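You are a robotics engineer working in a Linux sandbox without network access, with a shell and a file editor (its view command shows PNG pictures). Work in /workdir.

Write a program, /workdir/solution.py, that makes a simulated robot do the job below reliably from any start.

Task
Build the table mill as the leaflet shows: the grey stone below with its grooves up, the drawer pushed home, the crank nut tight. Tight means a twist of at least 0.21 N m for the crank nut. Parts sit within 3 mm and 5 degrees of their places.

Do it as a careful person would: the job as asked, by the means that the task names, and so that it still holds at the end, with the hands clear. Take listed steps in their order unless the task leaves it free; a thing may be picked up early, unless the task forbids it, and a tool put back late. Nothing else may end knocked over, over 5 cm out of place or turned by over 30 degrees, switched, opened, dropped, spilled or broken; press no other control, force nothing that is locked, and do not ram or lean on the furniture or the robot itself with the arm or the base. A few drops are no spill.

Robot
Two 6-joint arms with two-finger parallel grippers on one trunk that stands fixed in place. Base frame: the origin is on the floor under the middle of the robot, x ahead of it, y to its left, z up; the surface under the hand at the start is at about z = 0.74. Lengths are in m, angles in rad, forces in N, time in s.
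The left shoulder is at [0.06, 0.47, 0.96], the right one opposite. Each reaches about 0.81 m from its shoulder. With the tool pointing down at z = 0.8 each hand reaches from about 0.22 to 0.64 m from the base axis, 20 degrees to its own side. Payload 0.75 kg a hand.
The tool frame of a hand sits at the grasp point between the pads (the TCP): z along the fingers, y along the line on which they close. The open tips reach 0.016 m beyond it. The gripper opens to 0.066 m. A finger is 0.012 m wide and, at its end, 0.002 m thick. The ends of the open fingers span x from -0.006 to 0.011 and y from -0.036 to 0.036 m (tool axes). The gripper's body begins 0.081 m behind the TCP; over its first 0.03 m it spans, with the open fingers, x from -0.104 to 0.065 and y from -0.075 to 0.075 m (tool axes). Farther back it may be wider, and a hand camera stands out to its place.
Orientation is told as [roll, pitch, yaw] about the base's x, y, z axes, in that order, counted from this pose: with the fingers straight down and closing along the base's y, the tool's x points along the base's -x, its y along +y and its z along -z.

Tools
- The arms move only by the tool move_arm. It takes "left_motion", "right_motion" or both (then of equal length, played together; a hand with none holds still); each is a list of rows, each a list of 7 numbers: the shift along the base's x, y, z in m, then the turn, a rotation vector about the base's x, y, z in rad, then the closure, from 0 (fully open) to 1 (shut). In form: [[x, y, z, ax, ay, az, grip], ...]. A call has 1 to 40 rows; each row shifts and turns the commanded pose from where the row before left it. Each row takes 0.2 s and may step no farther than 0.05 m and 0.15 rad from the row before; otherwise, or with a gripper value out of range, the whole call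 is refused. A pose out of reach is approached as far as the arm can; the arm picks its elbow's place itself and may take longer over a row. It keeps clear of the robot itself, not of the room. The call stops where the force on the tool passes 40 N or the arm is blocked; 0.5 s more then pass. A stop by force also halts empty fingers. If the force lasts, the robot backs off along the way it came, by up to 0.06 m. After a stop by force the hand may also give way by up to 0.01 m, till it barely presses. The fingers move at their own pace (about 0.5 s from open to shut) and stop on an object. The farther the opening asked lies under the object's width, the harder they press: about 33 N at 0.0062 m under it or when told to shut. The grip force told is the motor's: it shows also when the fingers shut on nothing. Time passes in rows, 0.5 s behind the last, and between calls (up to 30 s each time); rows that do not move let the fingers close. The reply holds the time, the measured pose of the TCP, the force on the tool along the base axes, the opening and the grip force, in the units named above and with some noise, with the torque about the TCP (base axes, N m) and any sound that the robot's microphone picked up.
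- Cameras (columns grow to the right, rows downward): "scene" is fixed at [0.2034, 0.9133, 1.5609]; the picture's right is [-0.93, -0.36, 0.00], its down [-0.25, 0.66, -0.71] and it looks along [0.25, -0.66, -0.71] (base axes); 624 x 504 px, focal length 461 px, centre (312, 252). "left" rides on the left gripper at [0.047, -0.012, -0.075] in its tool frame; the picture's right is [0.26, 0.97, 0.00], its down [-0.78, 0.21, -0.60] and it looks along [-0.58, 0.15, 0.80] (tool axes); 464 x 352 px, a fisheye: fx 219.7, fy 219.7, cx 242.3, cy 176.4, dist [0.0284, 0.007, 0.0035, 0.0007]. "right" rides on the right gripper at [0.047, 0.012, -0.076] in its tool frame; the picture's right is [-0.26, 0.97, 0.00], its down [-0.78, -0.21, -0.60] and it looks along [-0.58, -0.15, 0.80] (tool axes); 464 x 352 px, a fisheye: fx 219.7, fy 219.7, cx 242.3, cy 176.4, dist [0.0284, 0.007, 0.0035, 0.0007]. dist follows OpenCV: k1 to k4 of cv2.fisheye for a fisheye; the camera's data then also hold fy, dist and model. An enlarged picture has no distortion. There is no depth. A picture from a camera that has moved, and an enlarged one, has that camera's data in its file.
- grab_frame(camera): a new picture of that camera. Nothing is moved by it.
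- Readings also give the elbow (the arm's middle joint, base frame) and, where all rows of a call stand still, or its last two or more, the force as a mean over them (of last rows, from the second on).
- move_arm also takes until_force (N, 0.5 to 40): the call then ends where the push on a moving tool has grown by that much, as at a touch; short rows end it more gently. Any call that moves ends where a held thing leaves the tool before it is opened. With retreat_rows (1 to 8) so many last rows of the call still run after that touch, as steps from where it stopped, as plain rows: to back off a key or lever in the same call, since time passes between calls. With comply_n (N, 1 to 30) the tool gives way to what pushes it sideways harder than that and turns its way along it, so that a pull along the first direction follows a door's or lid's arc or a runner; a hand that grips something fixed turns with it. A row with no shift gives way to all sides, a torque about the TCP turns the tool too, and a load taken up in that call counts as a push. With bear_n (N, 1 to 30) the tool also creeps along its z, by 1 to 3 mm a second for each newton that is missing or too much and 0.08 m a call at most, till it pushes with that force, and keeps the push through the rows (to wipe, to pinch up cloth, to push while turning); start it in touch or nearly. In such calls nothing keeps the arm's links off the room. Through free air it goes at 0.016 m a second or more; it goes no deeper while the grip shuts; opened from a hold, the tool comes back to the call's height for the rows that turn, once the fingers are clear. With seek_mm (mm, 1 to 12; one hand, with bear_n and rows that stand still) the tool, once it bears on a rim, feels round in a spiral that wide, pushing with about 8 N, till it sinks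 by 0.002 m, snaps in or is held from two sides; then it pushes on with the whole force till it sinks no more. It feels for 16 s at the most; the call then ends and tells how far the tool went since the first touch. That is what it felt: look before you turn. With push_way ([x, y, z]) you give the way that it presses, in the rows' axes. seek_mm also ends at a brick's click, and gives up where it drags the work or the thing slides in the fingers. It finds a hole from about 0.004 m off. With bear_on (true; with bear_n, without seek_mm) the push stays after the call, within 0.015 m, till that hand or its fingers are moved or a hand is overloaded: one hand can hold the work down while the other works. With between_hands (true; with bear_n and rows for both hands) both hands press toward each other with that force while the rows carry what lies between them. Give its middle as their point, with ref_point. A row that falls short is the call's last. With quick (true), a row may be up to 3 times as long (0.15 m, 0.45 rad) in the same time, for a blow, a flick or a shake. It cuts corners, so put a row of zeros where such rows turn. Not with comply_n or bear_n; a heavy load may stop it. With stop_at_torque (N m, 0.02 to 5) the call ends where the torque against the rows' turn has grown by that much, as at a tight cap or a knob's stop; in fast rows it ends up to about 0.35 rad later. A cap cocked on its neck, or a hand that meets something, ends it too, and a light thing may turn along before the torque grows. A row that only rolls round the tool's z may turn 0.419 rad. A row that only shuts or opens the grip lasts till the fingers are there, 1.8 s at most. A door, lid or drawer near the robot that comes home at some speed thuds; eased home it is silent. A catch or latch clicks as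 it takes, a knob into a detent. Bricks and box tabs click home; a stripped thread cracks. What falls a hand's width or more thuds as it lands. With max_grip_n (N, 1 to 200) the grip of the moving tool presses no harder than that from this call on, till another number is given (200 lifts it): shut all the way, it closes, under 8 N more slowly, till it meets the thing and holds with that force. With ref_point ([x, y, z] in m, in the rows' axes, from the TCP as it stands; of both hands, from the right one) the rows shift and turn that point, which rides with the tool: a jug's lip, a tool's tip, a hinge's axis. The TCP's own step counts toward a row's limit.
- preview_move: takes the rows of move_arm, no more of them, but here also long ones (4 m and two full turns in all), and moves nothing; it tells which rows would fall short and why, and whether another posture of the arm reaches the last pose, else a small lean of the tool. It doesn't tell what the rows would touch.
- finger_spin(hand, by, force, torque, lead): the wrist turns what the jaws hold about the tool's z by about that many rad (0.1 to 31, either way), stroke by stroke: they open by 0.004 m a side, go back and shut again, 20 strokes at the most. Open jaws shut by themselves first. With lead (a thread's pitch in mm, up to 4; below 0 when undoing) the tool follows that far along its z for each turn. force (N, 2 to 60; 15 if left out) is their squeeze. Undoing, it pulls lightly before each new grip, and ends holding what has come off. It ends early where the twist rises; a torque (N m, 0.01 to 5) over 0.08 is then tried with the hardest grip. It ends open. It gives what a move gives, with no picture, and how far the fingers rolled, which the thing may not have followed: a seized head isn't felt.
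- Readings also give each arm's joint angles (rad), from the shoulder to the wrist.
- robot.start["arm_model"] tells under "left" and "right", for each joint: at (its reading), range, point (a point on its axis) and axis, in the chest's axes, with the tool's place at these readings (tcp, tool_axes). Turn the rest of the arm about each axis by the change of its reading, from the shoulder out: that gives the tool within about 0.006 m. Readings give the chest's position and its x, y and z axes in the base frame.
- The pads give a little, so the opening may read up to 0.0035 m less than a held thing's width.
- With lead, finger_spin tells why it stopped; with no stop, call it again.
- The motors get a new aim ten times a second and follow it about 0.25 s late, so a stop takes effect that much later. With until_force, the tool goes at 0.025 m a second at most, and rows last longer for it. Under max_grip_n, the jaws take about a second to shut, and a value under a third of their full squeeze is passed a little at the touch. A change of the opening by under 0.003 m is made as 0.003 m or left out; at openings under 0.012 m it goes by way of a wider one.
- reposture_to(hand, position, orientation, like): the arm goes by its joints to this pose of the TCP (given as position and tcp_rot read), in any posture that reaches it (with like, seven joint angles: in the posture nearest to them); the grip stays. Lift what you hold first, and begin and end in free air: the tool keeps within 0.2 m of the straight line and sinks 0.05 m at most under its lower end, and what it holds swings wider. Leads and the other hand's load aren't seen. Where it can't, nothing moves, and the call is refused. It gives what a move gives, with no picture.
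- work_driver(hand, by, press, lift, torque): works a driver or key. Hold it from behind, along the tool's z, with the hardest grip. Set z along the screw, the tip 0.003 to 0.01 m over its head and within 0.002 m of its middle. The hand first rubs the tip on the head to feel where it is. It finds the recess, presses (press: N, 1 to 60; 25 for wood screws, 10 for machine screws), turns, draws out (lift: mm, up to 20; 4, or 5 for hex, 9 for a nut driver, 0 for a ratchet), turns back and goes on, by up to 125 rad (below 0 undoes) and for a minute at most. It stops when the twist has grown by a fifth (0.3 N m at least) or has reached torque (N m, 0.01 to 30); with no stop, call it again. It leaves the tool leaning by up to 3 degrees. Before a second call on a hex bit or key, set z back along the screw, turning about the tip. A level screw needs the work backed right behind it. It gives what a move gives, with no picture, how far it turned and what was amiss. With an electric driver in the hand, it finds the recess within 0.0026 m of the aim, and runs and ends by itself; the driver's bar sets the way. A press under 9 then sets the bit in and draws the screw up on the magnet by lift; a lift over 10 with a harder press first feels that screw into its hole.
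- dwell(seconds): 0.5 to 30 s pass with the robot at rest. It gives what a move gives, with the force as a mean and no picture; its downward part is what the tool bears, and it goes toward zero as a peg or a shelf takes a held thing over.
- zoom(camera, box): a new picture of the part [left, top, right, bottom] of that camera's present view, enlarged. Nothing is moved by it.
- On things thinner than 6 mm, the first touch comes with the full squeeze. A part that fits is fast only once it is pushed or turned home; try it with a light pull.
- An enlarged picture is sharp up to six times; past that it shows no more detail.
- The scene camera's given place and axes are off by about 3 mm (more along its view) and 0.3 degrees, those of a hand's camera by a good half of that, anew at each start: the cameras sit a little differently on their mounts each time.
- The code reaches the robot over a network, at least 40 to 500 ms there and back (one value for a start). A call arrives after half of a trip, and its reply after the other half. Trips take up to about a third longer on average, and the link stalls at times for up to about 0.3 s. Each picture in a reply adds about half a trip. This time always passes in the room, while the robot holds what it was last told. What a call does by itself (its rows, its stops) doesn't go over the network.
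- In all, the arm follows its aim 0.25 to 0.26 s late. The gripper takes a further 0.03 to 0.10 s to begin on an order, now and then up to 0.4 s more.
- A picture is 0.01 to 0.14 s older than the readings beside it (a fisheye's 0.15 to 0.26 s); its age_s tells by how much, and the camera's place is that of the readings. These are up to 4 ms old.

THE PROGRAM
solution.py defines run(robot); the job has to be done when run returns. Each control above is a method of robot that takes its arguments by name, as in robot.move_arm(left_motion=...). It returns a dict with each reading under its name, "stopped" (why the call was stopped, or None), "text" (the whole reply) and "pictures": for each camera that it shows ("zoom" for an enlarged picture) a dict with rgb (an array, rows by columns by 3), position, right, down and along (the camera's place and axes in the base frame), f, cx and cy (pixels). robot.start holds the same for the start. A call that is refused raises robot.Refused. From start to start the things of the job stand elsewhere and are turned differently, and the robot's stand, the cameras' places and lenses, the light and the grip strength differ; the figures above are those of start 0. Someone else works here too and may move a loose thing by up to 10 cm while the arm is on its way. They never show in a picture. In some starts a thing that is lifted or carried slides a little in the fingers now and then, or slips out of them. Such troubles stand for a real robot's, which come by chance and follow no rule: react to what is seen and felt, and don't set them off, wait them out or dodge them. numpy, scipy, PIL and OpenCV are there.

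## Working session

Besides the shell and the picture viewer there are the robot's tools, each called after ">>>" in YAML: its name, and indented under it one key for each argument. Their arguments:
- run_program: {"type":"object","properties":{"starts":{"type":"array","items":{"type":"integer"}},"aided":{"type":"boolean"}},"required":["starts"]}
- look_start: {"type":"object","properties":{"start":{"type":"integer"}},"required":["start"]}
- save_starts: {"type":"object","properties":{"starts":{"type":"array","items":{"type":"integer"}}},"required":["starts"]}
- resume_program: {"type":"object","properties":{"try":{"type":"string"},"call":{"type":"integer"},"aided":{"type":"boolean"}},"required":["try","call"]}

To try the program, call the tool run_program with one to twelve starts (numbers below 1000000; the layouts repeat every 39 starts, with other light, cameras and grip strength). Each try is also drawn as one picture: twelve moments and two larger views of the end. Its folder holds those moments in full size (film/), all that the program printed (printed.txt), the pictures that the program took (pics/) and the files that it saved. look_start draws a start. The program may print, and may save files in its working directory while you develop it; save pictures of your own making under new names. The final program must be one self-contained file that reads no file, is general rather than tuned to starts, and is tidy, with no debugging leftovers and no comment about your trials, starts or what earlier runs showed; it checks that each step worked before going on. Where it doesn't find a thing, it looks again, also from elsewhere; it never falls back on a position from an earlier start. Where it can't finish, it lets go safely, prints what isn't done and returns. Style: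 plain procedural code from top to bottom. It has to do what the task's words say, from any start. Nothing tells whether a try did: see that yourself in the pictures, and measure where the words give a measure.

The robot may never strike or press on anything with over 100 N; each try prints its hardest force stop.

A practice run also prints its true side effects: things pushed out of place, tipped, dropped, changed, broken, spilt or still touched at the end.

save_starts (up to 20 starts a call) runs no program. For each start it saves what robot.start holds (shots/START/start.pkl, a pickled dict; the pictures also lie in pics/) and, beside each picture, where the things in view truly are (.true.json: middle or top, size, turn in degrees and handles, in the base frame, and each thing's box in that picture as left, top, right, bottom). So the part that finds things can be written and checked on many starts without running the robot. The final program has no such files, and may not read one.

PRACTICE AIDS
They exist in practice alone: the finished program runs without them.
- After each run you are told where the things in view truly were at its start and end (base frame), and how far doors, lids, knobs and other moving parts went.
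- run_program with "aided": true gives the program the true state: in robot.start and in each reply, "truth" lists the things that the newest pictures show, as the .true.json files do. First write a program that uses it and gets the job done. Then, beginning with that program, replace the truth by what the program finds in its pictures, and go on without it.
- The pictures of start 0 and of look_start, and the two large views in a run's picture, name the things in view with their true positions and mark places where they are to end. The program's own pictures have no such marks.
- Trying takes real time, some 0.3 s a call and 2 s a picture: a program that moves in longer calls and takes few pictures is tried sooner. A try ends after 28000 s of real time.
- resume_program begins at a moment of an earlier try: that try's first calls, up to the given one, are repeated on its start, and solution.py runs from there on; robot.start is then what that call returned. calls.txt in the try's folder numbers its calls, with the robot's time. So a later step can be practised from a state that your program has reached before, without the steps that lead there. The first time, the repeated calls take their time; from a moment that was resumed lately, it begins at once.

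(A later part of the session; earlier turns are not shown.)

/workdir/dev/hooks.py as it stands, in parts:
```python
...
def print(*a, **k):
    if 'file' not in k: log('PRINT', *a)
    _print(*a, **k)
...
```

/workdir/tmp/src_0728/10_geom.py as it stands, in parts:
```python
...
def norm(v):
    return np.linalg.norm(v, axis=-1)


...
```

>>> run_program:
  starts: [0,3,8,14,100,23,26,11,31]

```text
start 0: the program ran to its end; ended at 2094 s after 1410 calls; force stops 0; side effects: none; picture: runs/037_start0/film.png
truly, at the start (base frame, m): flour drawer middle [0.305, -0.043, 0.768], turned 116.0 degrees; bed stone middle [0.597, 0.356, 0.764], turned -52.0 degrees; mill spindle middle [0.35, 0.52, 0.784], turned -90.0 degrees; iron rynd middle [0.296, 0.436, 0.759], turned 98.0 degrees; runner stone middle [0.424, 0.34, 0.767], turned 158.0 degrees; stone case middle [0.54, 0.53, 0.789], turned -103.0 degrees; brass damsel middle [0.393, 0.47, 0.779], turned 149.0 degrees; turned leg middle [0.35, -0.165, 0.817], turned -90.0 degrees; turned leg middle [0.35, -0.215, 0.817], turned -90.0 degrees; turned leg middle [0.35, -0.265, 0.817], turned -90.0 degrees; turned leg middle [0.35, -0.315, 0.817], turned -90.0 degrees; hopper frame middle [0.521, -0.32, 0.758], turned 8.0 degrees; mill hopper middle [0.627, -0.109, 0.788], turned -151.0 degrees; hopper lid middle [0.455, -0.075, 0.767], turned -90.0 degrees; crank handle middle [0.292, 0.558, 0.775], turned 65.0 degrees; crank nut middle [0.36, 0.025, 0.761], turned -90.0 degrees
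truly, at the end (base frame, m): flour drawer middle [0.464, 0.155, 0.776], turned -88.0 degrees; runner stone middle [0.523, 0.155, 0.853], turned -70.0 degrees; stone case middle [0.523, 0.156, 0.849], turned -88.0 degrees; brass damsel middle [0.524, 0.155, 0.877], turned 15.0 degrees; turned leg middle [0.59, 0.228, 0.862], turned -162.0 degrees; turned leg middle [0.454, 0.223, 0.862], turned 0.0 degrees; turned leg middle [0.458, 0.087, 0.862], turned -147.0 degrees; hopper frame middle [0.524, 0.157, 0.918], turned 92.0 degrees; mill hopper middle [0.524, 0.157, 0.946], turned 2.0 degrees; hopper lid middle [0.524, 0.156, 0.99], turned -88.0 degrees; crank handle middle [0.529, 0.009, 0.841], turned -86.0 degrees; crank nut middle [0.529, 0.017, 0.841], turned -131.0 degrees
Trying anew: the left arm is at the end of its reach.
The mill is built and its nut is tight.

start 3: the program ran to its end; ended at 2061 s after 1424 calls; force stops 0; side effects: none; picture: runs/037_start3/film.png
truly, at the start (base frame, m): flour drawer middle [0.315, -0.078, 0.768], turned 89.0 degrees; bed stone middle [0.581, 0.32, 0.764], turned -73.0 degrees; mill spindle middle [0.35, 0.52, 0.784], turned -90.0 degrees; iron rynd middle [0.467, 0.449, 0.759], turned 73.0 degrees; runner stone middle [0.415, 0.335, 0.767], turned -90.0 degrees; stone case middle [0.606, 0.496, 0.789], turned 28.0 degrees; brass damsel middle [0.378, 0.481, 0.779], turned -88.0 degrees; turned leg middle [0.35, -0.165, 0.817], turned -90.0 degrees; turned leg middle [0.35, -0.215, 0.817], turned -90.0 degrees; turned leg middle [0.35, -0.265, 0.817], turned -90.0 degrees; turned leg middle [0.35, -0.315, 0.817], turned -90.0 degrees; hopper frame middle [0.588, -0.273, 0.758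], turned 28.0 degrees; mill hopper middle [0.565, -0.105, 0.788], turned -90.0 degrees; hopper lid middle [0.455, -0.075, 0.767], turned -90.0 degrees; crank handle middle [0.312, 0.249, 0.775], turned 111.0 degrees; crank nut middle [0.36, 0.025, 0.761], turned -90.0 degrees
truly, at the end (base frame, m): flour drawer middle [0.467, 0.155, 0.776], turned -90.0 degrees; runner stone middle [0.526, 0.153, 0.853], turned 30.0 degrees; stone case middle [0.525, 0.155, 0.849], turned 0.0 degrees; brass damsel middle [0.525, 0.154, 0.877], turned 108.0 degrees; turned leg middle [0.594, 0.086, 0.862], turned -46.0 degrees; turned leg middle [0.594, 0.223, 0.862], turned -105.0 degrees; turned leg middle [0.457, 0.222, 0.862], turned -134.0 degrees; turned leg middle [0.458, 0.087, 0.862], turned 15.0 degrees; hopper frame middle [0.526, 0.154, 0.918], turned 90.0 degrees; mill hopper middle [0.526, 0.155, 0.946], turned -1.0 degrees; hopper lid middle [0.526, 0.154, 0.99], turned -90.0 degrees; crank handle middle [0.526, 0.007, 0.841], turned -89.0 degrees; crank nut middle [0.526, 0.015, 0.841], turned -137.0 degrees
The mill is built and its nut is tight.

start 8: the program ran to its end; ended at 2300 s after 1818 calls; force stops 0; side effects: none; picture: runs/037_start8/film.png
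truly, at the start (base frame, m): flour drawer middle [0.334, -0.156, 0.768], turned -80.0 degrees; bed stone middle [0.596, 0.303, 0.764], turned -62.0 degrees; mill spindle middle [0.35, 0.47, 0.784], turned -90.0 degrees; iron rynd middle [0.297, 0.441, 0.759], turned -101.0 degrees; runner stone middle [0.444, 0.256, 0.767], turned 0.0 degrees; stone case middle [0.551, 0.482, 0.789], turned 83.0 degrees; brass damsel middle [0.397, 0.522, 0.779], turned 12.0 degrees; turned leg middle [0.35, -0.215, 0.817], turned -90.0 degrees; turned leg middle [0.35, -0.265, 0.817], turned -90.0 degrees; turned leg middle [0.35, -0.315, 0.817], turned -90.0 degrees; turned leg middle [0.35, -0.365, 0.817], turned -90.0 degrees; hopper frame middle [0.561, -0.322, 0.758], turned 84.0 degrees; mill hopper middle [0.598, -0.152, 0.788], turned 167.0 degrees; hopper lid middle [0.455, -0.125, 0.767], turned -90.0 degrees; crank handle middle [0.326, 0.283, 0.775], turned -157.0 degrees; crank nut middle [0.36, -0.025, 0.761], turned -90.0 degrees
truly, at the end (base frame, m): flour drawer middle [0.466, 0.108, 0.776], turned -91.0 degrees; runner stone middle [0.525, 0.107, 0.853], turned -59.0 degrees; stone case middle [0.525, 0.106, 0.849], turned 135.0 degrees; brass damsel middle [0.526, 0.105, 0.877], turned 42.0 degrees; turned leg middle [0.593, 0.173, 0.862], turned -87.0 degrees; turned leg middle [0.457, 0.175, 0.862], turned 13.0 degrees; turned leg middle [0.456, 0.039, 0.862], turned 42.0 degrees; hopper frame middle [0.525, 0.107, 0.918], turned 89.0 degrees; mill hopper middle [0.525, 0.107, 0.946], turned -90.0 degrees; hopper lid middle [0.525, 0.108, 0.99], turned -90.0 degrees; crank handle middle [0.524, -0.042, 0.841], turned -88.0 degrees; crank nut middle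 [0.523, -0.034, 0.841], turned -130.0 degrees
Trying anew: there is no place to put the crank down.
Trying anew: there is no place to put the crank down.
Trying anew: there is no place to put the crank down.
Trying anew: there is no place to put the crank down.
Trying anew: there is no place to put the crank down.
Trying anew: there is no place to put the crank down.
The mill is built and its nut is tight.

start 14: the program ran to its end; ended at 2419 s after 1601 calls; force stops 0; side effects: none; picture: runs/037_start14/film.png
truly, at the start (base frame, m): flour drawer middle [0.408, -0.184, 0.768], turned 174.0 degrees; bed stone middle [0.56, 0.335, 0.764], turned -90.0 degrees; mill spindle middle [0.35, 0.52, 0.784], turned -90.0 degrees; iron rynd middle [0.314, 0.27, 0.759], turned -137.0 degrees; runner stone middle [0.442, 0.34, 0.767], turned 83.0 degrees; stone case middle [0.553, 0.564, 0.789], turned 135.0 degrees; brass damsel middle [0.334, 0.614, 0.749], turned 164.0 degrees; turned leg middle [0.35, -0.165, 0.817], turned -90.0 degrees; turned leg middle [0.35, -0.215, 0.817], turned -90.0 degrees; turned leg middle [0.35, -0.265, 0.817], turned -90.0 degrees; turned leg middle [0.35, -0.315, 0.817], turned -90.0 degrees; hopper frame middle [0.516, -0.326, 0.758], turned -97.0 degrees; mill hopper middle [0.565, -0.105, 0.788], turned -90.0 degrees; hopper lid middle [0.455, -0.075, 0.767], turned -90.0 degrees; crank handle middle [0.296, 0.086, 0.775], turned 105.0 degrees; crank nut middle [0.36, 0.025, 0.761], turned -90.0 degrees
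truly, at the end (base frame, m): flour drawer middle [0.467, 0.153, 0.776], turned -90.0 degrees; runner stone middle [0.526, 0.155, 0.853], turned 173.0 degrees; stone case middle [0.525, 0.155, 0.849], turned 136.0 degrees; brass damsel middle [0.525, 0.154, 0.877], turned 85.0 degrees; turned leg middle [0.594, 0.086, 0.862], turned -30.0 degrees; turned leg middle [0.593, 0.223, 0.862], turned -90.0 degrees; turned leg middle [0.457, 0.223, 0.862], turned -118.0 degrees; turned leg middle [0.457, 0.087, 0.862], turned 28.0 degrees; hopper frame middle [0.525, 0.154, 0.918], turned -90.0 degrees; mill hopper middle [0.526, 0.155, 0.946], turned 0.0 degrees; hopper lid middle [0.525, 0.154, 0.99], turned -91.0 degrees; crank handle middle [0.525, 0.006, 0.841], turned -94.0 degrees; crank nut middle [0.525, 0.015, 0.841], turned -134.0 degrees
The mill is built and its nut is tight.

start 100: the program ran to its end; ended at 2218 s after 1578 calls; force stops 0; side effects: none; picture: runs/037_start100/film.png
truly, at the start (base frame, m): flour drawer middle [0.294, -0.072, 0.768], turned 159.0 degrees; bed stone middle [0.56, 0.335, 0.764], turned -90.0 degrees; mill spindle middle [0.35, 0.52, 0.784], turned -90.0 degrees; iron rynd middle [0.304, 0.114, 0.759], turned -168.0 degrees; runner stone middle [0.433, 0.314, 0.767], turned -169.0 degrees; stone case middle [0.441, 0.547, 0.789], turned -89.0 degrees; brass damsel middle [0.323, 0.487, 0.779], turned 142.0 degrees; turned leg middle [0.35, -0.165, 0.817], turned -90.0 degrees; turned leg middle [0.35, -0.215, 0.817], turned -90.0 degrees; turned leg middle [0.35, -0.265, 0.817], turned -90.0 degrees; turned leg middle [0.35, -0.315, 0.817], turned -90.0 degrees; hopper frame middle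 [0.517, -0.309, 0.758], turned 179.0 degrees; mill hopper middle [0.565, -0.105, 0.788], turned -90.0 degrees; hopper lid middle [0.455, -0.075, 0.767], turned -90.0 degrees; crank handle middle [0.316, 0.337, 0.775], turned -90.0 degrees; crank nut middle [0.36, 0.025, 0.761], turned -90.0 degrees
truly, at the end (base frame, m): flour drawer middle [0.467, 0.156, 0.776], turned -90.0 degrees; runner stone middle [0.525, 0.156, 0.853], turned 85.0 degrees; stone case middle [0.525, 0.156, 0.849], turned -45.0 degrees; brass damsel middle [0.526, 0.155, 0.877], turned -114.0 degrees; turned leg middle [0.593, 0.223, 0.862], turned -103.0 degrees; turned leg middle [0.457, 0.223, 0.862], turned -122.0 degrees; turned leg middle [0.456, 0.087, 0.862], turned 27.0 degrees; hopper frame middle [0.525, 0.156, 0.918], turned -90.0 degrees; mill hopper middle [0.525, 0.156, 0.946], turned -1.0 degrees; hopper lid middle [0.524, 0.155, 0.99], turned -91.0 degrees; crank handle middle [0.524, 0.007, 0.841], turned -92.0 degrees; crank nut middle [0.524, 0.015, 0.841], turned -138.0 degrees
The mill is built and its nut is tight.

start 23: the program ran to its end; ended at 1841 s after 1353 calls; force stops 0; side effects: none; picture: runs/037_start23/film.png
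truly, at the start (base frame, m): flour drawer middle [0.3, 0.182, 0.768], turned 54.0 degrees; bed stone middle [0.571, 0.351, 0.764], turned -58.0 degrees; mill spindle middle [0.35, 0.52, 0.784], turned -90.0 degrees; iron rynd middle [0.319, 0.47, 0.759], turned 80.0 degrees; runner stone middle [0.415, 0.335, 0.767], turned -90.0 degrees; stone case middle [0.584, 0.532, 0.789], turned 72.0 degrees; brass damsel middle [0.375, 0.577, 0.779], turned 128.0 degrees; turned leg middle [0.35, -0.165, 0.817], turned -90.0 degrees; turned leg middle [0.35, -0.215, 0.817], turned -90.0 degrees; turned leg middle [0.35, -0.265, 0.817], turned -90.0 degrees; turned leg middle [0.35, -0.315, 0.817], turned -90.0 degrees; hopper frame middle [0.484, -0.269, 0.758], turned -109.0 degrees; mill hopper middle [0.695, -0.082, 0.778], turned 18.0 degrees; hopper lid middle [0.455, -0.075, 0.767], turned -90.0 degrees; crank handle middle [0.282, 0.316, 0.775], turned -77.0 degrees; crank nut middle [0.36, 0.025, 0.761], turned -90.0 degrees
truly, at the end (base frame, m): flour drawer middle [0.468, 0.154, 0.776], turned -90.0 degrees; runner stone middle [0.525, 0.154, 0.853], turned -12.0 degrees; stone case middle [0.525, 0.155, 0.849], turned 45.0 degrees; brass damsel middle [0.527, 0.155, 0.877], turned 159.0 degrees; turned leg middle [0.594, 0.087, 0.862], turned -31.0 degrees; turned leg middle [0.593, 0.223, 0.862], turned -100.0 degrees; turned leg middle [0.458, 0.223, 0.862], turned -120.0 degrees; turned leg middle [0.458, 0.087, 0.862], turned 27.0 degrees; hopper frame middle [0.526, 0.156, 0.918], turned -90.0 degrees; mill hopper middle [0.713, -0.084, 0.778], turned 17.0 degrees; hopper lid middle [0.455, -0.075, 0.767], turned -90.0 degrees; crank handle middle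 [0.282, 0.316, 0.775], turned -77.0 degrees; crank nut middle [0.36, 0.025, 0.761], turned -90.0 degrees
Trying anew: the left arm stopped in row 4 (left hand): the held thing left the tool.
Trying anew: the right hand missed the hopper.
Trying anew: the right hand missed the hopper.
Trying anew: the right hand missed the hopper.
Trying anew: the right hand missed the hopper.
Trying anew: the right hand missed the hopper.
Trying anew: the right hand missed the hopper.
Trying anew: the right hand missed the hopper.
Trying anew: the right hand missed the hopper.
Trying anew: the right hand missed the hopper.
Not done: hopper, crank, lid, nut.

start 26: the program ran to its end; ended at 2560 s after 1943 calls; force stops 0; side effects: none; picture: runs/037_start26/film.png
truly, at the start (base frame, m): flour drawer middle [0.339, -0.123, 0.768], turned -62.0 degrees; bed stone middle [0.655, 0.306, 0.764], turned 72.0 degrees; mill spindle middle [0.4, 0.47, 0.784], turned -90.0 degrees; iron rynd middle [0.335, 0.393, 0.759], turned 52.0 degrees; runner stone middle [0.479, 0.285, 0.767], turned 165.0 degrees; stone case middle [0.65, 0.515, 0.786], turned -56.0 degrees; brass damsel middle [0.331, 0.472, 0.779], turned 126.0 degrees; turned leg middle [0.4, -0.215, 0.817], turned -90.0 degrees; turned leg middle [0.4, -0.265, 0.817], turned -90.0 degrees; turned leg middle [0.4, -0.315, 0.817], turned -90.0 degrees; turned leg middle [0.4, -0.365, 0.817], turned -90.0 degrees; hopper frame middle [0.519, -0.389, 0.758], turned 78.0 degrees; mill hopper middle [0.675, -0.254, 0.788], turned 89.0 degrees; hopper lid middle [0.497, -0.167, 0.767], turned 113.0 degrees; crank handle middle [0.366, 0.286, 0.775], turned -90.0 degrees; crank nut middle [0.41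, -0.025, 0.761], turned -90.0 degrees
truly, at the end (base frame, m): flour drawer middle [0.518, 0.105, 0.776], turned -90.0 degrees; runner stone middle [0.577, 0.102, 0.853], turned -137.0 degrees; stone case middle [0.576, 0.104, 0.849], turned -88.0 degrees; brass damsel middle [0.577, 0.104, 0.877], turned -26.0 degrees; turned leg middle [0.644, 0.036, 0.862], turned 1.0 degrees; turned leg middle [0.644, 0.172, 0.862], turned -78.0 degrees; turned leg middle [0.508, 0.172, 0.862], turned 106.0 degrees; turned leg middle [0.508, 0.036, 0.862], turned -151.0 degrees; hopper frame middle [0.577, 0.104, 0.918], turned 90.0 degrees; mill hopper middle [0.577, 0.105, 0.946], turned 180.0 degrees; hopper lid middle [0.576, 0.104, 0.99], turned -180.0 degrees; crank handle middle [0.575, -0.045, 0.841], turned -89.0 degrees; crank nut middle [0.575, -0.036, 0.841], turned -133.0 degrees
The mill is built and its nut is tight.

start 11: the program ran to its end; ended at 1572 s after 1092 calls; force stops 16, the hardest at 40 N; side effects: quern runner is still touched; picture: runs/037_start11/film.png
truly, at the start (base frame, m): flour drawer middle [0.353, -0.488, 0.768], turned 180.0 degrees; bed stone middle [0.585, 0.18, 0.764], turned 46.0 degrees; mill spindle middle [0.4, 0.37, 0.784], turned -90.0 degrees; iron rynd middle [0.454, 0.416, 0.759], turned 1.0 degrees; runner stone middle [0.443, 0.25, 0.767], turned 178.0 degrees; stone case middle [0.593, 0.366, 0.789], turned 31.0 degrees; brass damsel middle [0.388, 0.423, 0.779], turned 3.0 degrees; turned leg middle [0.4, -0.315, 0.817], turned -90.0 degrees; turned leg middle [0.4, -0.365, 0.817], turned -90.0 degrees; turned leg middle [0.4, -0.415, 0.817], turned -90.0 degrees; turned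 leg middle [0.4, -0.465, 0.817], turned -90.0 degrees; hopper frame middle [0.592, -0.448, 0.758], turned -144.0 degrees; mill hopper middle [0.615, -0.255, 0.788], turned -90.0 degrees; hopper lid middle [0.481, -0.254, 0.767], turned -12.0 degrees; crank handle middle [0.335, 0.215, 0.775], turned -95.0 degrees; crank nut middle [0.41, -0.125, 0.761], turned -90.0 degrees
truly, at the end (base frame, m): flour drawer middle [0.517, 0.004, 0.776], turned -90.0 degrees; bed stone middle [0.574, 0.006, 0.824], turned -87.0 degrees; iron rynd middle [0.576, 0.005, 0.843], turned 101.0 degrees; runner stone middle [0.564, 0.013, 0.861], turned -77.0 degrees; stone case middle [0.593, 0.366, 0.789], turned 31.0 degrees; brass damsel middle [0.388, 0.423, 0.779], turned 3.0 degrees; turned leg middle [0.4, -0.315, 0.817], turned -90.0 degrees; turned leg middle [0.4, -0.365, 0.817], turned -90.0 degrees; turned leg middle [0.4, -0.415, 0.817], turned -90.0 degrees; turned leg middle [0.4, -0.465, 0.817], turned -90.0 degrees; hopper frame middle [0.592, -0.448, 0.758], turned -144.0 degrees; mill hopper middle [0.615, -0.255, 0.788], turned -90.0 degrees; hopper lid middle [0.481, -0.254, 0.767], turned -12.0 degrees; crank handle middle [0.335, 0.215, 0.775], turned -95.0 degrees; crank nut middle [0.41, -0.125, 0.761], turned -90.0 degrees; mill frame middle [0.54, -0.04, 0.801], turned -90.0 degrees
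Trying anew: the left arm stopped in row 3 (left hand): the force on the tool passed its limit at 40 N (the readings are from after the stop).
Trying anew: the left arm stopped in row 3 (left hand): the force on the tool passed its limit at 40 N (the readings are from after the stop).
Trying anew: the left arm stopped in row 3 (left hand): the force on the tool passed its limit at 40 N (the readings are from after the stop).
Trying anew: the left arm stopped in row 4 (left hand): the force on the tool passed its limit at 40 N (the readings are from after the stop).
Trying anew: the left arm stopped in row 4 (left hand): the force on the tool passed its limit at 40 N (the readings are from after the stop).
Trying anew: the left arm stopped in row 2 (left hand): the force on the tool passed its limit at 40 N (the readings are from after the stop).
Trying anew: the left arm stopped in row 4 (left hand): the force on the tool passed its limit at 40 N (the readings are from after the stop).
Trying anew: the left arm stopped in row 38 (left hand): the held thing left the tool.
Trying anew: the left arm stopped in row 5 (left hand): the force on the tool passed its limit at 40 N (the readings are from after the stop).
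Trying anew: the left arm stopped in row 3 (left hand): the force on the tool passed its limit at 40 N (the readings are from after the stop).
Trying anew: the left arm stopped in row 4 (left hand): the force on the tool passed its limit at 40 N (the readings are from after the stop).
Trying anew: the left arm stopped in row 3 (left hand): the force on the tool passed its limit at 40 N (the readings are from after the stop).
Trying anew: the left arm stopped in row 3 (left hand): the force on the tool passed its limit at 40 N (the readings are from after the stop).
Trying anew: the left arm stopped in row 3 (left hand): the force on the tool passed its limit at 40 N (the readings are from after the stop).
Trying anew: the left arm stopped in row 4 (left hand): the force on the tool passed its limit at 40 N (the readings are from after the stop).
Trying anew: the left arm stopped in row 3 (left hand): the force on the tool passed its limit at 40 N (the readings are from after the stop).
Trying anew: the left arm stopped in row 3 (left hand): the force on the tool passed its limit at 40 N (the readings are from after the stop).
Not done: runner, case, damsel, leg1, leg2, leg3, leg4, frame, hopper, crank, lid, nut.

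start 31: the program ran to its end; ended at 2748 s after 2092 calls; force stops 9, the hardest at 41 N; side effects: none; picture: runs/037_start31/film.png
truly, at the start (base frame, m): flour drawer middle [0.319, -0.086, 0.768], turned -23.0 degrees; bed stone middle [0.56, 0.335, 0.764], turned -90.0 degrees; mill spindle middle [0.35, 0.52, 0.784], turned -90.0 degrees; iron rynd middle [0.395, 0.498, 0.759], turned -10.0 degrees; runner stone middle [0.407, 0.346, 0.767], turned -10.0 degrees; stone case middle [0.59, 0.552, 0.788], turned -116.0 degrees; brass damsel middle [0.308, 0.256, 0.779], turned -5.0 degrees; turned leg middle [0.35, -0.165, 0.817], turned -90.0 degrees; turned leg middle [0.35, -0.215, 0.817], turned -90.0 degrees; turned leg middle [0.35, -0.265, 0.817], turned -90.0 degrees; turned leg middle [0.35, -0.315, 0.817], turned -90.0 degrees; hopper frame middle [0.536, -0.311, 0.758], turned 169.0 degrees; mill hopper middle [0.591, -0.105, 0.788], turned -24.0 degrees; hopper lid middle [0.455, -0.075, 0.767], turned -90.0 degrees; crank handle middle [0.309, 0.133, 0.775], turned 106.0 degrees; crank nut middle [0.36, 0.025, 0.761], turned -90.0 degrees
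truly, at the end (base frame, m): flour drawer middle [0.468, 0.154, 0.776], turned -90.0 degrees; runner stone middle [0.525, 0.155, 0.853], turned 81.0 degrees; stone case middle [0.526, 0.155, 0.849], turned 180.0 degrees; turned leg middle [0.594, 0.086, 0.862], turned -3.0 degrees; turned leg middle [0.594, 0.222, 0.862], turned -157.0 degrees; turned leg middle [0.458, 0.223, 0.862], turned -180.0 degrees; turned leg middle [0.458, 0.087, 0.862], turned 22.0 degrees; hopper frame middle [0.527, 0.155, 0.918], turned -90.0 degrees; mill hopper middle [0.529, 0.172, 0.96], turned -87.0 degrees; hopper lid middle [0.544, 0.452, 0.767], turned -87.0 degrees; crank handle middle [0.526, 0.006, 0.841], turned -90.0 degrees; crank nut middle [0.36, 0.025, 0.761], turned -90.0 degrees
Trying anew: the drawer has moved.
Trying anew: the spindle is not where it should be.
Trying anew: the spindle is not where it should be.
Trying anew: the leg is not where it should be.
Trying anew: the leg has moved.
Trying anew: the left arm stopped in row 3 (left hand): the force on the tool passed its limit at 40 N (the readings are from after the stop).
Trying anew: the left arm stopped in row 3 (left hand): the force on the tool passed its limit at 40 N (the readings are from after the stop).
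Trying anew: the left arm stopped in row 3 (left hand): the force on the tool passed its limit at 41 N (the readings are from after the stop).
Trying anew: the left arm stopped in row 4 (left hand): the force on the tool passed its limit at 40 N (the readings are from after the stop).
Trying anew: the left arm stopped in row 2 (left hand): the force on the tool passed its limit at 40 N (the readings are from after the stop).
Trying anew: the left arm stopped in row 3 (left hand): the force on the tool passed its limit at 40 N (the readings are from after the stop).
Trying anew: the left arm stopped in row 3 (left hand): the force on the tool passed its limit at 40 N (the readings are from after the stop).
Trying anew: the left arm stopped in row 3 (left hand): the force on the tool passed its limit at 40 N (the readings are from after the stop).
Trying anew: the left arm stopped in row 3 (left hand): the force on the tool passed its limit at 40 N (the readings are from after the stop).
Not done: lid, nut.
```

```bash
cd /workdir; for s in 0 3 8 14 100 26; do echo "== $s $(grep plan_strokes runs/037_start$s/log.txt | cut -d] -f2) light: $(grep 'swing 8' runs/037_start$s/log.txt | awk '$9+0<35 && $11<35 {print $9}' | sort -n | awk '{a[NR]=$1} END{print NR, a[int(NR*.1)+1], a[int(NR/4)], a[int(NR/2)], a[int(NR*.9)]}')"; grep 'swing 2\|check_base' runs/037_start$s/log.txt | tail -n 16 | awk '/swing/{printf "%s:%s/%s ", $7,$9,$11; g=$13} /check_base/{printf "| cb %s %s %s | ", $6,$7,$8} END{print "g",g}'; grep "OFF crank" runs/037_start$s/log.txt | tail -1 | cut -c1-100;  grep "OFF nut" runs/037_start$s/log.txt | tail -4 | cut -c1-100; done
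```

```text
== 0   plan_strokes (0) right tilt 29 az 68 camz -0.48 light: 45 0.08 0.13 0.16 0.19
| cb [0.1 -0.1 0] | | cb [-0.1 0 -0.4] | | cb [0 0 -0.2] | | cb [0 -0.1 0] | | cb [0 0 -0.2] | | cb [0 0 0] | | cb [0 0 0.4] | | cb [0 0 -0.4] | | cb [0 -0.1 -0.1] | 66:-0.04/26.6 62:-0.09/25.6 58:0.3/25.2 54:0.38/25.2 49:0.48/25.2 45:0.49/25.2 | cb [-0.1 -0.1 -1.1] | g 32.9
[1071 1514 240]   OFF crank [0.5 0 0.4 -5.7 9.4] yaw 2.3 free
[1347 1980 260]  OFF nut [-0.1 0 -5.7 0 0] yaw 27.1 free
[1365 2013 261]  OFF nut [-0.2 -0.1 -6.2 0 0] yaw 24.9 free
[1383 2048 262]  OFF nut [-0.1 0.1 -6.9 0 0] yaw -0.2 free
[1389 2058 263]  OFF nut [-0.1 0.2 -7.1 0 0] yaw -0.1 free
== 3   plan_strokes (0) right tilt 29 az 68 camz -0.48 light: 46 0.1 0.13 0.14 0.17
44:0.11/28.8 40:0.12/28.8 36:0.15/28.8 32:0.25/28.8 29:0.26/28.8 24:0.37/28.8 | cb [0.1 -0.1 1.5] | | cb [0 0.1 0] | 64:0.07/27.2 60:-0.14/26.4 55:0.12/25.2 52:0.36/25.2 47:0.24/25.2 44:0.45/25.2 39:0.46/25.2 | cb [0.1 -0.1 1.1] | g 33.0
[1057 1452 223]   OFF crank [0.3 0.4 0.4 -3.5 0.7] yaw 1.1 free
[1358 1953 244]  OFF nut [-0.3 -0.3 -6.1 0 0] yaw 27.5 free
[1376 1988 245]  OFF nut [-0.1 -0.3 -6.8 0 0] yaw 29.5 free
[1382 1997 246]  OFF nut [-0.2 -0.3 -6.9 0 0] yaw -23.4 free
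[1402 2024 247]  OFF nut [-0.2 0 -7.2 0 0] yaw -9.2 free
== 8   plan_strokes (0) right tilt 23 az 68 camz -0.39 light: 54 0.08 0.1 0.12 0.16
38:0.06/25.2 34:0.13/25.2 31:0.14/25.2 27:0.15/25.2 23:0.1/25.2 | cb [-0.1 0 -1.5] | | cb [0 0 0.4] | 64:0.17/28.0 60:0.14/28.0 56:0.13/28.0 51:0.17/28.0 48:0.24/28.0 44:0.24/28.0 40:0.37/28.0 36:0.47/28.0 | cb [-0.1 0 -1.6] | g 27.7
[1336 1562 261]   OFF crank [0.1 0.8 0.2 -1.6 -8] yaw 2.8 free
[1737 2193 292]  OFF nut [0.1 -0.1 -6.6 0 0] yaw -28.9 free
[1757 2218 292]  OFF nut [0 -0.1 -6.7 0 0] yaw -17.3 free
[1776 2242 293]  OFF nut [-0.1 -0.2 -6.7 0 0] yaw -0.2 free
[1795 2264 294]  OFF nut [-0.3 -0.1 -6.9 0 0] yaw 23.7 free
== 14   plan_strokes (0) right tilt 29 az 68 camz -0.48 light: 50 0.12 0.13 0.15 0.17
| cb [0 0 0] | | cb [0 0 0.1] | | cb [0 -0.1 -0.1] | | cb [-0.1 -0.1 -0.3] | | cb [0 0 -0.2] | | cb [0 0 0.3] | | cb [0 0 0] | | cb [0 -0.1 -1.4] | | cb [0 0 0.5] | 64:0.1/27.7 59:-0.05/27.0 56:-0.07/26.3 52:0.13/25.2 48:0.45/25.2 45:0.45/25.2 | cb [0 -0.1 -1.3] | g 32.4
[1245 1776 311]   OFF crank [0 -0.2 0.3 -2.1 -8.5] yaw -3.1 free
[1539 2294 336]  OFF nut [0 -0.1 -6.3 0 0] yaw 27.8 free
[1557 2331 336]  OFF nut [-0.1 -0.1 -6.7 0 0] yaw 27.6 free
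[1575 2368 337]  OFF nut [-0.2 0 -7.1 0 0] yaw -12.7 free
[1581 2378 338]  OFF nut [0 -0.1 -7.1 0 0] yaw -9.2 free
== 100   plan_strokes (0) right tilt 29 az 68 camz -0.48 light: 53 0.1 0.13 0.15 0.18
| cb [0 0 0.3] | | cb [0 0 -0.4] | | cb [0 0 -0.3] | | cb [0 0 0.2] | | cb [-0.1 0 -0.1] | | cb [0 0.1 -0.1] | | cb [0 0 -0.2] | | cb [0 0 -0.4] | 63:0.12/27.4 59:-0.1/26.4 55:-0.19/25.4 51:0.31/25.2 46:0.36/25.2 42:0.43/25.2 38:0.61/25.2 | cb [-0.1 0 -0.1] | g 33.0
[1188 1591 340]   OFF crank [-0.5 0.5 0.4 -8 6.6] yaw -1.5 free
[1515 2109 372]  OFF nut [-0.3 -0.4 -5.6 0 0] yaw 25.3 free
[1533 2141 372]  OFF nut [-0.1 -0.7 -6.2 0 0] yaw -24.5 free
[1551 2175 373]  OFF nut [-0.4 -0.8 -6.5 0 0] yaw 10.1 free
[1557 2184 374]  OFF nut [-0.3 -0.6 -6.5 0 0] yaw -3.0 free
== 26   plan_strokes (0) right tilt 32 az 64 camz -0.53 light: 50 0.08 0.12 0.15 0.18
47:0.15/25.3 43:0.11/25.3 39:0.16/25.3 35:0.08/25.3 32:0.08/25.3 27:0.13/25.3 24:0.16/25.3 20:0.17/25.3 | cb [0 -0.1 -3.1] | | cb [0.1 0.1 2] | 60:0.3/25.3 56:0.3/25.3 52:0.31/25.3 48:0.38/25.3 44:0.44/25.3 | cb [0 -0.1 0.1] | g 25.9
[1449 1806 355]   OFF crank [0.1 -0.2 0.2 -4.4 7.6] yaw -1.9 free
[1864 2455 390]  OFF nut [-0.4 -0.4 -6.7 0 0] yaw -22.3 free
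[1884 2480 391]  OFF nut [-0.8 -0.2 -6.9 0 0] yaw -6.5 free
[1904 2504 392]  OFF nut [-0.4 0 -6.8 0 0] yaw 18.6 free
[1923 2529 393]  OFF nut [-0.5 0.1 -7.3 0 0] yaw 17.9 free
```

```bash
cd /workdir && f=runs/037_start11/log.txt; n=$(grep -n "mount runner" $f | head -1 | cut -d: -f1); tail -n +$n $f | grep -v "calibrate\|measure .* True score 0.[5-9]" | cut -c1-150 | head -120
```

```text
[784 1125 230] > mount runner
[787 1125 231]  measure nut False score 0.16 s:0.16/163 moved [0 0 0 0 0 0]
[787 1125 231]  all_in_place (3) False
[787 1125 231]  > take_stock
[788 1135 231]   travel (1) left [-22.4 -1.5 -10.3 11.3 131.4 -128.6]
[790 1145 231]   travel (2) right [-3.2 9.2 -4.9 21.1 -10.4 1.1]
[791 1145 231]   check_base 0.70/700 [0 0.1 0.2]
[799 1145 235]  plan_fetching (0) runner 9.6 left tilt 30 camz -0.5 w 36.6 at [-26.7 17 35.3]
[799 1145 235]  > take runner 0.045
[800 1156 235]   travel (1) left [10.4 -5.9 -1.7 5.2 -33.5 -39.3]
[803 1158 235]   settle (1) left [1.8 -0.4 2.1 0.9 -7.5 -4.8]
[806 1162 236]   slide (3) left left -0.0 [-0.6 0 0 4.2 -7.8 0.3] [-4.5 2.2 2.6]
[807 1162 236]   settle (0) left [-0.4 -0.7 -0.7 -7.7 -5.6 3.2]
[809 1165 236]   slide (2) left left 0.8 [1.7 -1.6 -0.6 3 3.9 -1.9] [1 -0.1 3]
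[811 1168 236]   settle (2) left [-0.7 0.5 -0.1 2 -2.3 1.1]
[812 1169 236]   set_opening (1) left 0.0 -> 34.9
[817 1176 236]   slide (5) left left -1.3 [-2 -0.1 -1.3 -27.7 -36.5 7] [0.9 -1 -10.1]
[819 1176 237]  > set_down left 0.022 0.012
[820 1185 238]   travel (1) left [1.1 6 7.4 -3.1 12.6 -6.5]
[827 1202 241]   REPLY stopped in row 5 (left hand): the force on the tool passed its limit at 40 N (the readings are from after the stop); the comman
[827 1202 241]   ! Setback the left arm stopped in row 5 (left hand): the force on the tool passed its limit at 40 N (the readings are from after the 
[827 1202 241]  ! Setback the left arm stopped in row 5 (left hand): the force on the tool passed its limit at 40 N (the readings are from after the s
[827 1202 241] PRINT Trying anew: the left arm stopped in row 5 (left hand): the force on the tool passed its limit at 40 N (the readings are from aft
[827 1202 241] > take_stock
[829 1204 241]  REPLY stopped in row 3 (left hand): the force on the tool passed its limit at 40 N (the readings are from after the stop); the command
[829 1204 241]  ! Setback the left arm stopped in row 3 (left hand): the force on the tool passed its limit at 40 N (the readings are from after the s
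[829 1204 241] PRINT Trying anew: the left arm stopped in row 3 (left hand): the force on the tool passed its limit at 40 N (the readings are from aft
[829 1204 241] > take_stock
[832 1209 241]  REPLY stopped in row 4 (left hand): the force on the tool passed its limit at 40 N (the readings are from after the stop); the command
[832 1209 241]  ! Setback the left arm stopped in row 4 (left hand): the force on the tool passed its limit at 40 N (the readings are from after the s
[832 1209 241] PRINT Trying anew: the left arm stopped in row 4 (left hand): the force on the tool passed its limit at 40 N (the readings are from aft
[832 1209 241] > take_stock
[834 1212 241]  REPLY stopped in row 3 (left hand): the force on the tool passed its limit at 40 N (the readings are from after the stop); the command
[834 1212 241]  ! Setback the left arm stopped in row 3 (left hand): the force on the tool passed its limit at 40 N (the readings are from after the s
[834 1212 241] PRINT Trying anew: the left arm stopped in row 3 (left hand): the force on the tool passed its limit at 40 N (the readings are from aft
[834 1212 241] > take_stock
[835 1213 241]  REPLY stopped in row 3 (left hand): the force on the tool passed its limit at 40 N (the readings are from after the stop); the command
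[835 1213 241]  ! Setback the left arm stopped in row 3 (left hand): the force on the tool passed its limit at 40 N (the readings are from after the s
[835 1213 241] PRINT Trying anew: the left arm stopped in row 3 (left hand): the force on the tool passed its limit at 40 N (the readings are from aft
[835 1213 241] > take_stock
[836 1214 241]  slide (1) left left 0.0 [0.2 -0.6 0 8.7 12.4 6] [-24.6 25 -9]
[837 1216 241]  REPLY stopped in row 3 (left hand): the force on the tool passed its limit at 40 N (the readings are from after the stop); the command
[837 1216 241]  ! Setback the left arm stopped in row 3 (left hand): the force on the tool passed its limit at 40 N (the readings are from after the s
[837 1216 241] PRINT Trying anew: the left arm stopped in row 3 (left hand): the force on the tool passed its limit at 40 N (the readings are from aft
[837 1216 241] > take_stock
[838 1218 241]  REPLY stopped in row 4 (left hand): the force on the tool passed its limit at 40 N (the readings are from after the stop); the command
[838 1218 241]  ! Setback the left arm stopped in row 4 (left hand): the force on the tool passed its limit at 40 N (the readings are from after the s
[838 1218 241] PRINT Trying anew: the left arm stopped in row 4 (left hand): the force on the tool passed its limit at 40 N (the readings are from aft
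[838 1218 241] > take_stock
[840 1228 241]  travel (2) right [-5 11.4 -7 19.1 -17 1.6]
[841 1228 242]  check_base 0.66/700 [0 0 -0.2]
[851 1228 246] > mount runner
[853 1228 246]  all_in_place (2) True
[853 1228 247]  > set_down left 0.005 0.005
[854 1241 248]   travel (1) left [-7.9 7.7 -10.5 17.5 7.1 -3.6]
[859 1255 251]   settle (1) left [-1 2.2 1.7 3.6 -2.5 3.9]
[860 1256 251]   slide (1) left left -2.3 [1.9 -0.9 2 11 4.8 3.3] [4.6 -5.9 -6.8]
[864 1260 253]   settle (1) left [-0.2 -0.8 -3.5 7.7 6.7 5.4]
[867 1263 253]   slide (3) left left -0.3 [0.7 -0.3 0.3 14.5 16.9 2.6] [1.8 -1.6 -2.6]
[867 1263 253]   settle (0) left [0.7 -0.3 -0.7 14.5 16.9 2.6]
[869 1265 253]   slide (2) left left -0.2 [0.5 0.4 0.3 16.3 17.8 2.8] [0 0.2 -1.1]
[874 1271 255]   relax (2) left [-0.1 0.2 -1.5]
[875 1272 255]   set_opening (1) left 44.7 -> 44.6
[878 1276 256]   slide (3) left left -0.6 [-1.1 0.6 -0.6 -14.7 -7.2 -1.5] [-2.4 1.2 -2.2]
[881 1280 256]   slide (3) left left -0.5 [-0.3 0 -0.5 -18.8 -8.8 -2.2] [1.2 -0.1 -5.1]
[884 1280 259]  plan_fetching (0) runner 9.8 left tilt 30 camz -0.51 w 36.6 at [-9.5 -30.2 35.3]
[884 1280 259]  > take runner 0.045
[885 1290 259]   travel (1) left [-2.2 2.4 -5.3 -68.8 8.9 -13.8]
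[890 1294 259]   settle (3) left [0 -0.8 0.8 0.2 -1.7 2.6]
[892 1297 260]   slide (2) left left -1.9 [1.3 -1.9 1.9 12.3 6.5 21.5] [-6.2 5.1 2.9]
[894 1298 260]   settle (1) left [0.8 -0.6 0.5 9.1 9.4 15.5]
[898 1303 260]   slide (4) left left -0.7 [0 -0.5 0.7 12 10.4 15.8] [3.5 -2.6 -0.3]
[898 1303 260]   settle (0) left [0 -0.5 0.7 12 10.4 15.8]
[899 1305 260]   set_opening (1) left 0.0 -> 35.1
[904 1312 260]   slide (5) left left -0.5 [-1.4 1.8 -0.5 -26.3 -34.2 -6.9] [0.3 -1.3 -10.6]
[906 1312 262]  > set_down left 0.005 0.005
[907 1316 262]   travel (1) left [0.1 2.9 -2.7 2.6 3.9 -1.7]
[913 1326 265]   settle (2) left [-0.3 -0.8 -3.1 3.1 6.6 -2.7]
[915 1329 265]   slide (2) left left -0.1 [0.4 -0.5 0.1 9.9 9.5 -0.8] [1.4 -1.7 -2.8]
[920 1334 267]   settle (2) left [0.1 0.5 -0.1 2 18 -7.4]
[922 1336 267]   slide (2) left left 0.5 [-0.1 0.6 -0.4 2.6 12.5 -5] [-5.6 5.4 -2.1]
[922 1336 267]   settle (0) left [-0.1 0.6 -1.4 2.6 12.5 -5]
[925 1340 267]   slide (3) left left -0.5 [0.5 -0.5 0.5 1.3 11.6 -3.4] [4.1 -4.7 -5.2]
[929 1344 270]   settle (1) left [0.7 -0.4 0.7 19.2 19.6 -4.4]
[934 1350 272]   relax (2) left [2.7 -2.5 -5.1]
[935 1351 272]   set_opening (1) left 45.7 -> 45.7
[937 1353 272]   slide (2) left left 0.9 [-0.4 0.1 0.9 -9.6 3.9 -4.9] [7.5 -6.2 -3.6]
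[939 1357 272]   slide (2) left left -1.2 [0.6 0.9 -1 -17.1 -0.7 -9.9] [0.6 -0.8 -5]
[942 1357 275]  plan_fetching (0) runner 10.2 left tilt 30 camz -0.5 w 36.5 at [16.9 -26.7 35.3]
[942 1357 275]  > take runner 0.045
[943 1368 276]   travel (1) left [-6.8 -8.6 -8.2 34.1 40.5 -58.6]
[946 1370 276]   settle (1) left [0.3 0.1 2.6 -6.5 -0.6 -3.3]
[948 1372 276]   slide (2) left left -1.7 [1.8 0.2 1.8 -2.5 0.4 2.5] [-2 -0.1 3.2]
[950 1374 276]   settle (1) left [-1.3 -0.1 0.3 -8 2 4.3]
[953 1378 276]   slide (3) left left -1.8 [1.7 -0.7 2 -5 2.5 1] [-7 3.2 2.8]
[954 1379 276]   settle (1) left [-0.6 -0.2 -0.6 -6.6 2.4 -0.9]
[955 1380 276]   set_opening (1) left 0.0 -> 33.5
[960 1387 276]   slide (5) left left -0.9 [-1.6 -0.1 -0.9 -25.4 -20.6 -4.7] [10.7 -3.5 -10.2]
[962 1387 278]  > set_down left 0.005 0.005
[963 1391 278]   travel (1) left [-1.1 1.9 -4.9 9.5 5.3 -2.3]
[968 1397 281]   settle (1) left [-0.2 0.6 -1.5 4 2.3 0.1]
[969 1398 281]   slide (1) left left -0.5 [1.1 0.7 0.5 9.6 11.3 0.4] [0.8 -0.7 -1]
[973 1402 283]   settle (1) left [1.2 -0.8 0.8 10.9 0.8 -4.6]
[974 1404 283]   slide (1) left left 0.8 [0.6 -0.9 -0.5 8.5 -1.9 -6.2] [-7.2 2.7 -1.5]
[976 1406 283]   settle (2) left [0.6 -0.4 0.3 10.4 -1.6 -6.2]
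[977 1407 283]   slide (1) left left 0.1 [-0.5 -0.5 -0.1 10.4 -0.7 -5.7] [-7.2 2.1 -0.8]
[982 1412 286]   relax (2) left [-4.1 2.5 -3.2]
[983 1414 286]   set_opening (1) left 44.5 -> 44.5
[985 1416 286]   slide (2) left left -0.9 [-3 1 -1.7 7.7 -6.2 -8.6] [8 -4.3 -4.8]
[987 1419 286]   slide (2) left left 0.6 [-1.2 0 0.5 9.7 -1.7 -1.5] [7.4 -3.7 -5.2]
[990 1419 289]  plan_fetching (0) runner 9.4 left tilt 30 camz -0.51 w 36.6 at [-9.5 -30.2 35.3]
[990 1419 289]  > take runner 0.045
[991 1431 289]   travel (1) left [-5 5.7 -5.9 -52.3 46.7 7.9]
[994 1433 289]   settle (1) left [1.3 0.7 0.2 -2.2 3.1 -4.4]
[996 1436 289]   slide (2) left left -0.5 [1.3 0 0.9 8.3 8.1 0.4] [-5.2 6.7 2.5]
[997 1436 290]   settle (0) left [0.3 0.1 -0.7 10.8 8.5 1.6]
[1000 1439 290]   slide (3) left left 0.5 [0.1 0.9 -0.4 6.9 8 -1.7] [-5.1 4.2 3]
[1000 1439 290]   settle (0) left [0.1 0.9 -0.4 6.9 8 -1.7]
[1001 1441 290]   set_opening (1) left 0.0 -> 35.1
[1006 1448 290]   slide (5) left left -1.4 [-1.6 2.1 -1.4 -11.3 -23.7 -3.4] [8.3 -8.9 -9.6]
```

```bash
cd /workdir && cat > tmp/j.py <<'E'
import sys,numpy as np,glob
for d in sys.argv[1:]:
    L=[l.split() for l in open(d+'/joints.txt')]
    A=np.array([[float(x) for x in l[2:]] for l in L]); q=A[:,:6]; F=np.linalg.norm(A[:,18:21],axis=1)
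    out=[]
    for lo,hi in ((0.2,0.4),(0.4,0.5),(0.5,0.55),(0.55,0.6),(0.6,0.7),(0.7,0.8),(0.8,1.0),(1.0,3)):
        k=(q[:,2]>=lo)&(q[:,2]<hi); out.append(f"{lo}:{k.sum()}/{F[k].max() if k.any() else 0:.0f}")
    print(d[5:],*out)
E
python3 tmp/j.py runs/037_*; awk '$1=="left" && $2=="runner"' runs/037_start11/joints.txt | sed -n 6,16p | awk '{print $3,$4,$5,$6,$7,$8,"aim",$11,"F",$21,$22,$23}'; f=runs/037_start31/log.txt; n=$(grep -n "mount lid" $f | head -1 | cut -d: -f1); tail -n +$n $f | grep -v "calibrate\|measure .* True score 0.[5-9]" | cut -c1-150 | head -40
```

```text
037_start0 0.2:0/0 0.4:0/0 0.5:0/0 0.55:2/16 0.6:179/22 0.7:49/22 0.8:93/20 1.0:609/20
037_start100 0.2:0/0 0.4:0/0 0.5:0/0 0.55:0/0 0.6:7/21 0.7:235/19 0.8:115/17 1.0:705/18
037_start11 0.2:20/39 0.4:16/22 0.5:11/30 0.55:10/26 0.6:7/19 0.7:2/20 0.8:64/18 1.0:485/20
037_start14 0.2:0/0 0.4:0/0 0.5:0/0 0.55:0/0 0.6:139/19 0.7:113/20 0.8:113/20 1.0:706/18
037_start23 0.2:0/0 0.4:0/0 0.5:1/4 0.55:1/5 0.6:4/17 0.7:14/16 0.8:153/19 1.0:651/20
037_start26 0.2:0/0 0.4:0/0 0.5:11/20 0.55:14/21 0.6:14/20 0.7:236/22 0.8:221/21 1.0:819/20
037_start3 0.2:0/0 0.4:0/0 0.5:0/0 0.55:7/19 0.6:203/22 0.7:33/21 0.8:94/20 1.0:621/18
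037_start31 0.2:0/0 0.4:0/0 0.5:1/15 0.55:2/18 0.6:24/40 0.7:30/27 0.8:94/18 1.0:1145/40
037_start8 0.2:0/0 0.4:0/0 0.5:0/0 0.55:2/14 0.6:57/22 0.7:72/19 0.8:422/23 1.0:648/34
-0.759 0.9695 0.5586 -0.1575 1.0425 0.2465 aim 0.5483 F -14.7 14.8 -7.2
-0.7639 1.0733 0.3756 -0.0927 1.2859 0.2379 aim 0.25 F -11.0 10.1 -4.9
-0.7689 1.1098 0.3502 -0.0856 1.3554 0.2285 aim 0.3502 F 11.5 -10.9 -5.5
-0.7687 1.0849 0.3353 -0.0857 1.3922 0.2311 aim 0.2942 F -27.1 26.7 -9.3
-0.7683 1.0845 0.3393 -0.0865 1.4165 0.2316 aim 0.3393 F -3.8 2.4 -2.4
-0.769 1.0885 0.3422 -0.0852 1.4277 0.2309 aim 0.2815 F -7.7 6.9 -6.3
-0.7694 1.0967 0.3395 -0.0841 1.4703 0.2297 aim 0.25 F -2.7 1.4 -5.0
-0.7682 1.0975 0.3275 -0.0886 1.5254 0.2249 aim 0.3275 F -1.1 1.2 -4.0
-0.768 1.0858 0.3335 -0.0889 1.5478 0.2288 aim 0.2658 F -18.6 17.7 -7.5
-0.7683 1.0911 0.3279 -0.0886 1.589 0.2263 aim 0.3279 F -1.4 0.6 -3.0
-0.7678 1.1076 0.3746 -0.0901 1.5886 0.2236 aim 0.3746 F 13.0 -13.2 -8.2
[1417 1948 381] > mount lid
[1419 1948 381]  all_in_place (2) True
[1419 1948 382]  plan_fetching (0) lid 2.3 left tilt 38 camz -0.61 w 17.6 at [-2.9 2.9 31.5]
[1419 1948 382]  > take lid 0.045
[1420 1959 382]   travel (1) left [3.4 0.3 -0.1 -2 -7.8 3.1]
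[1422 1959 383]   settle (0) left [2.7 0.5 -2.1 -3.6 -7.8 2.6]
[1424 1962 383]   slide (2) left left -1.0 [0.6 0 1.2 4.1 -3.6 6.5] [-6.5 9.6 2]
[1425 1962 383]   settle (0) left [0.4 -0.2 -0.8 -2.7 -7.1 3.7]
[1428 1966 383]   slide (3) left left 1.0 [-1.1 0 -1.4 2.6 -3.4 3.6] [-4.6 5.3 3.5]
[1428 1966 383]   settle (0) left [-1.1 0 -1.4 2.6 -3.4 3.6]
[1429 1967 383]   set_opening (1) left 0.0 -> 16.5
[1435 1976 383]   slide (6) left left -0.5 [0.3 0.3 -0.5 -23.4 -10.1 -10.1] [-2.2 5 -1.2]
[1437 1976 383]  > set_down left 0.008 0.008 0
[1438 1983 384]   travel (1) left [3.5 2.7 -11.5 6.3 3.3 -1.1]
[1442 1986 386]   OFF lid [-2.7 -4.1 50.4 -8.4 -0.4] yaw -1.4 left
[1443 1990 386]   settle (1) left [-0.2 -0.1 -0.1 1.8 0.8 1.1]
[1451 1999 386]   slide (8) left left 1.3 [0 -0.2 -1.3 12.7 18.8 -21.9] [7 -3.5 8.1]
[1454 1999 388]   OFF lid [0 0.9 22 7 2] yaw 0.1 left
[1458 2007 388]   settle (4) left [-0.4 0.9 -4.5 15.9 28.9 -4.2]
[1461 2010 388]   slide (3) left left 8.2 [-0.4 0.9 -8.2 6 6 2.7] [-7.8 5.2 17.1]
[1465 2016 388]   settle (4) left [-0.7 0.6 -8.7 7 26 -2.9]
[1466 2017 388]   REPLY stopped in row 3 (left hand): the force on the tool passed its limit at 40 N (the readings are from after the stop); the comma
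[1466 2017 388]   ! Setback the left arm stopped in row 3 (left hand): the force on the tool passed its limit at 40 N (the readings are from after the
[1466 2017 388]  ! Setback the left arm stopped in row 3 (left hand): the force on the tool passed its limit at 40 N (the readings are from after the 
[1466 2017 388] PRINT Trying anew: the left arm stopped in row 3 (left hand): the force on the tool passed its limit at 40 N (the readings are from af
[1466 2017 388] > take_stock
[1469 2021 388]  slide (3) left left 0.8 [-0.3 -0.3 0.8 -12 -16.5 2.2] [-2.6 2.3 -5.2]
[1470 2025 389]  travel (1) right [-2.1 -0.3 3.2 -24 2.4 6.3]
[1471 2025 389]  check_base 0.49/700 [0 -0.2 -0.2]
[1473 2025 390]  OFF lid [1.5 -0.6 47.9 28.2 12.6] yaw -0.6 left
[1481 2025 391] > mount lid
[1483 2025 391]  all_in_place (2) True
[1483 2025 391]  > set_down left 0.008 0.008 0
[1484 2032 391]   travel (1) left [0.3 0.9 4.6 -1.4 -5 -5.3]
[1488 2036 391]   OFF lid [-0.1 -0.7 34.2 -4.5 4.8] yaw -0.1 left
[1488 2036 391]   settle (0) left [0.1 0.7 -4.2 4.5 -4.8 2.6]
[1494 2044 391]   slide (6) left left 1.9 [0.7 0.3 -1.9 21.8 19.2 -3.7] [7.1 -4.7 3.6]
[1497 2044 392]   OFF lid [-0.7 -0.3 22.1 2.3 0.4] yaw -0.2 left
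[1498 2046 392]   settle (1) left [-0.1 0.9 -4.3 10.3 14.4 1.2]
[1501 2049 392]   slide (3) left left 10.3 [-0.3 1.1 -10.3 25.6 36.4 0] [5.8 -3.1 12.7]
```

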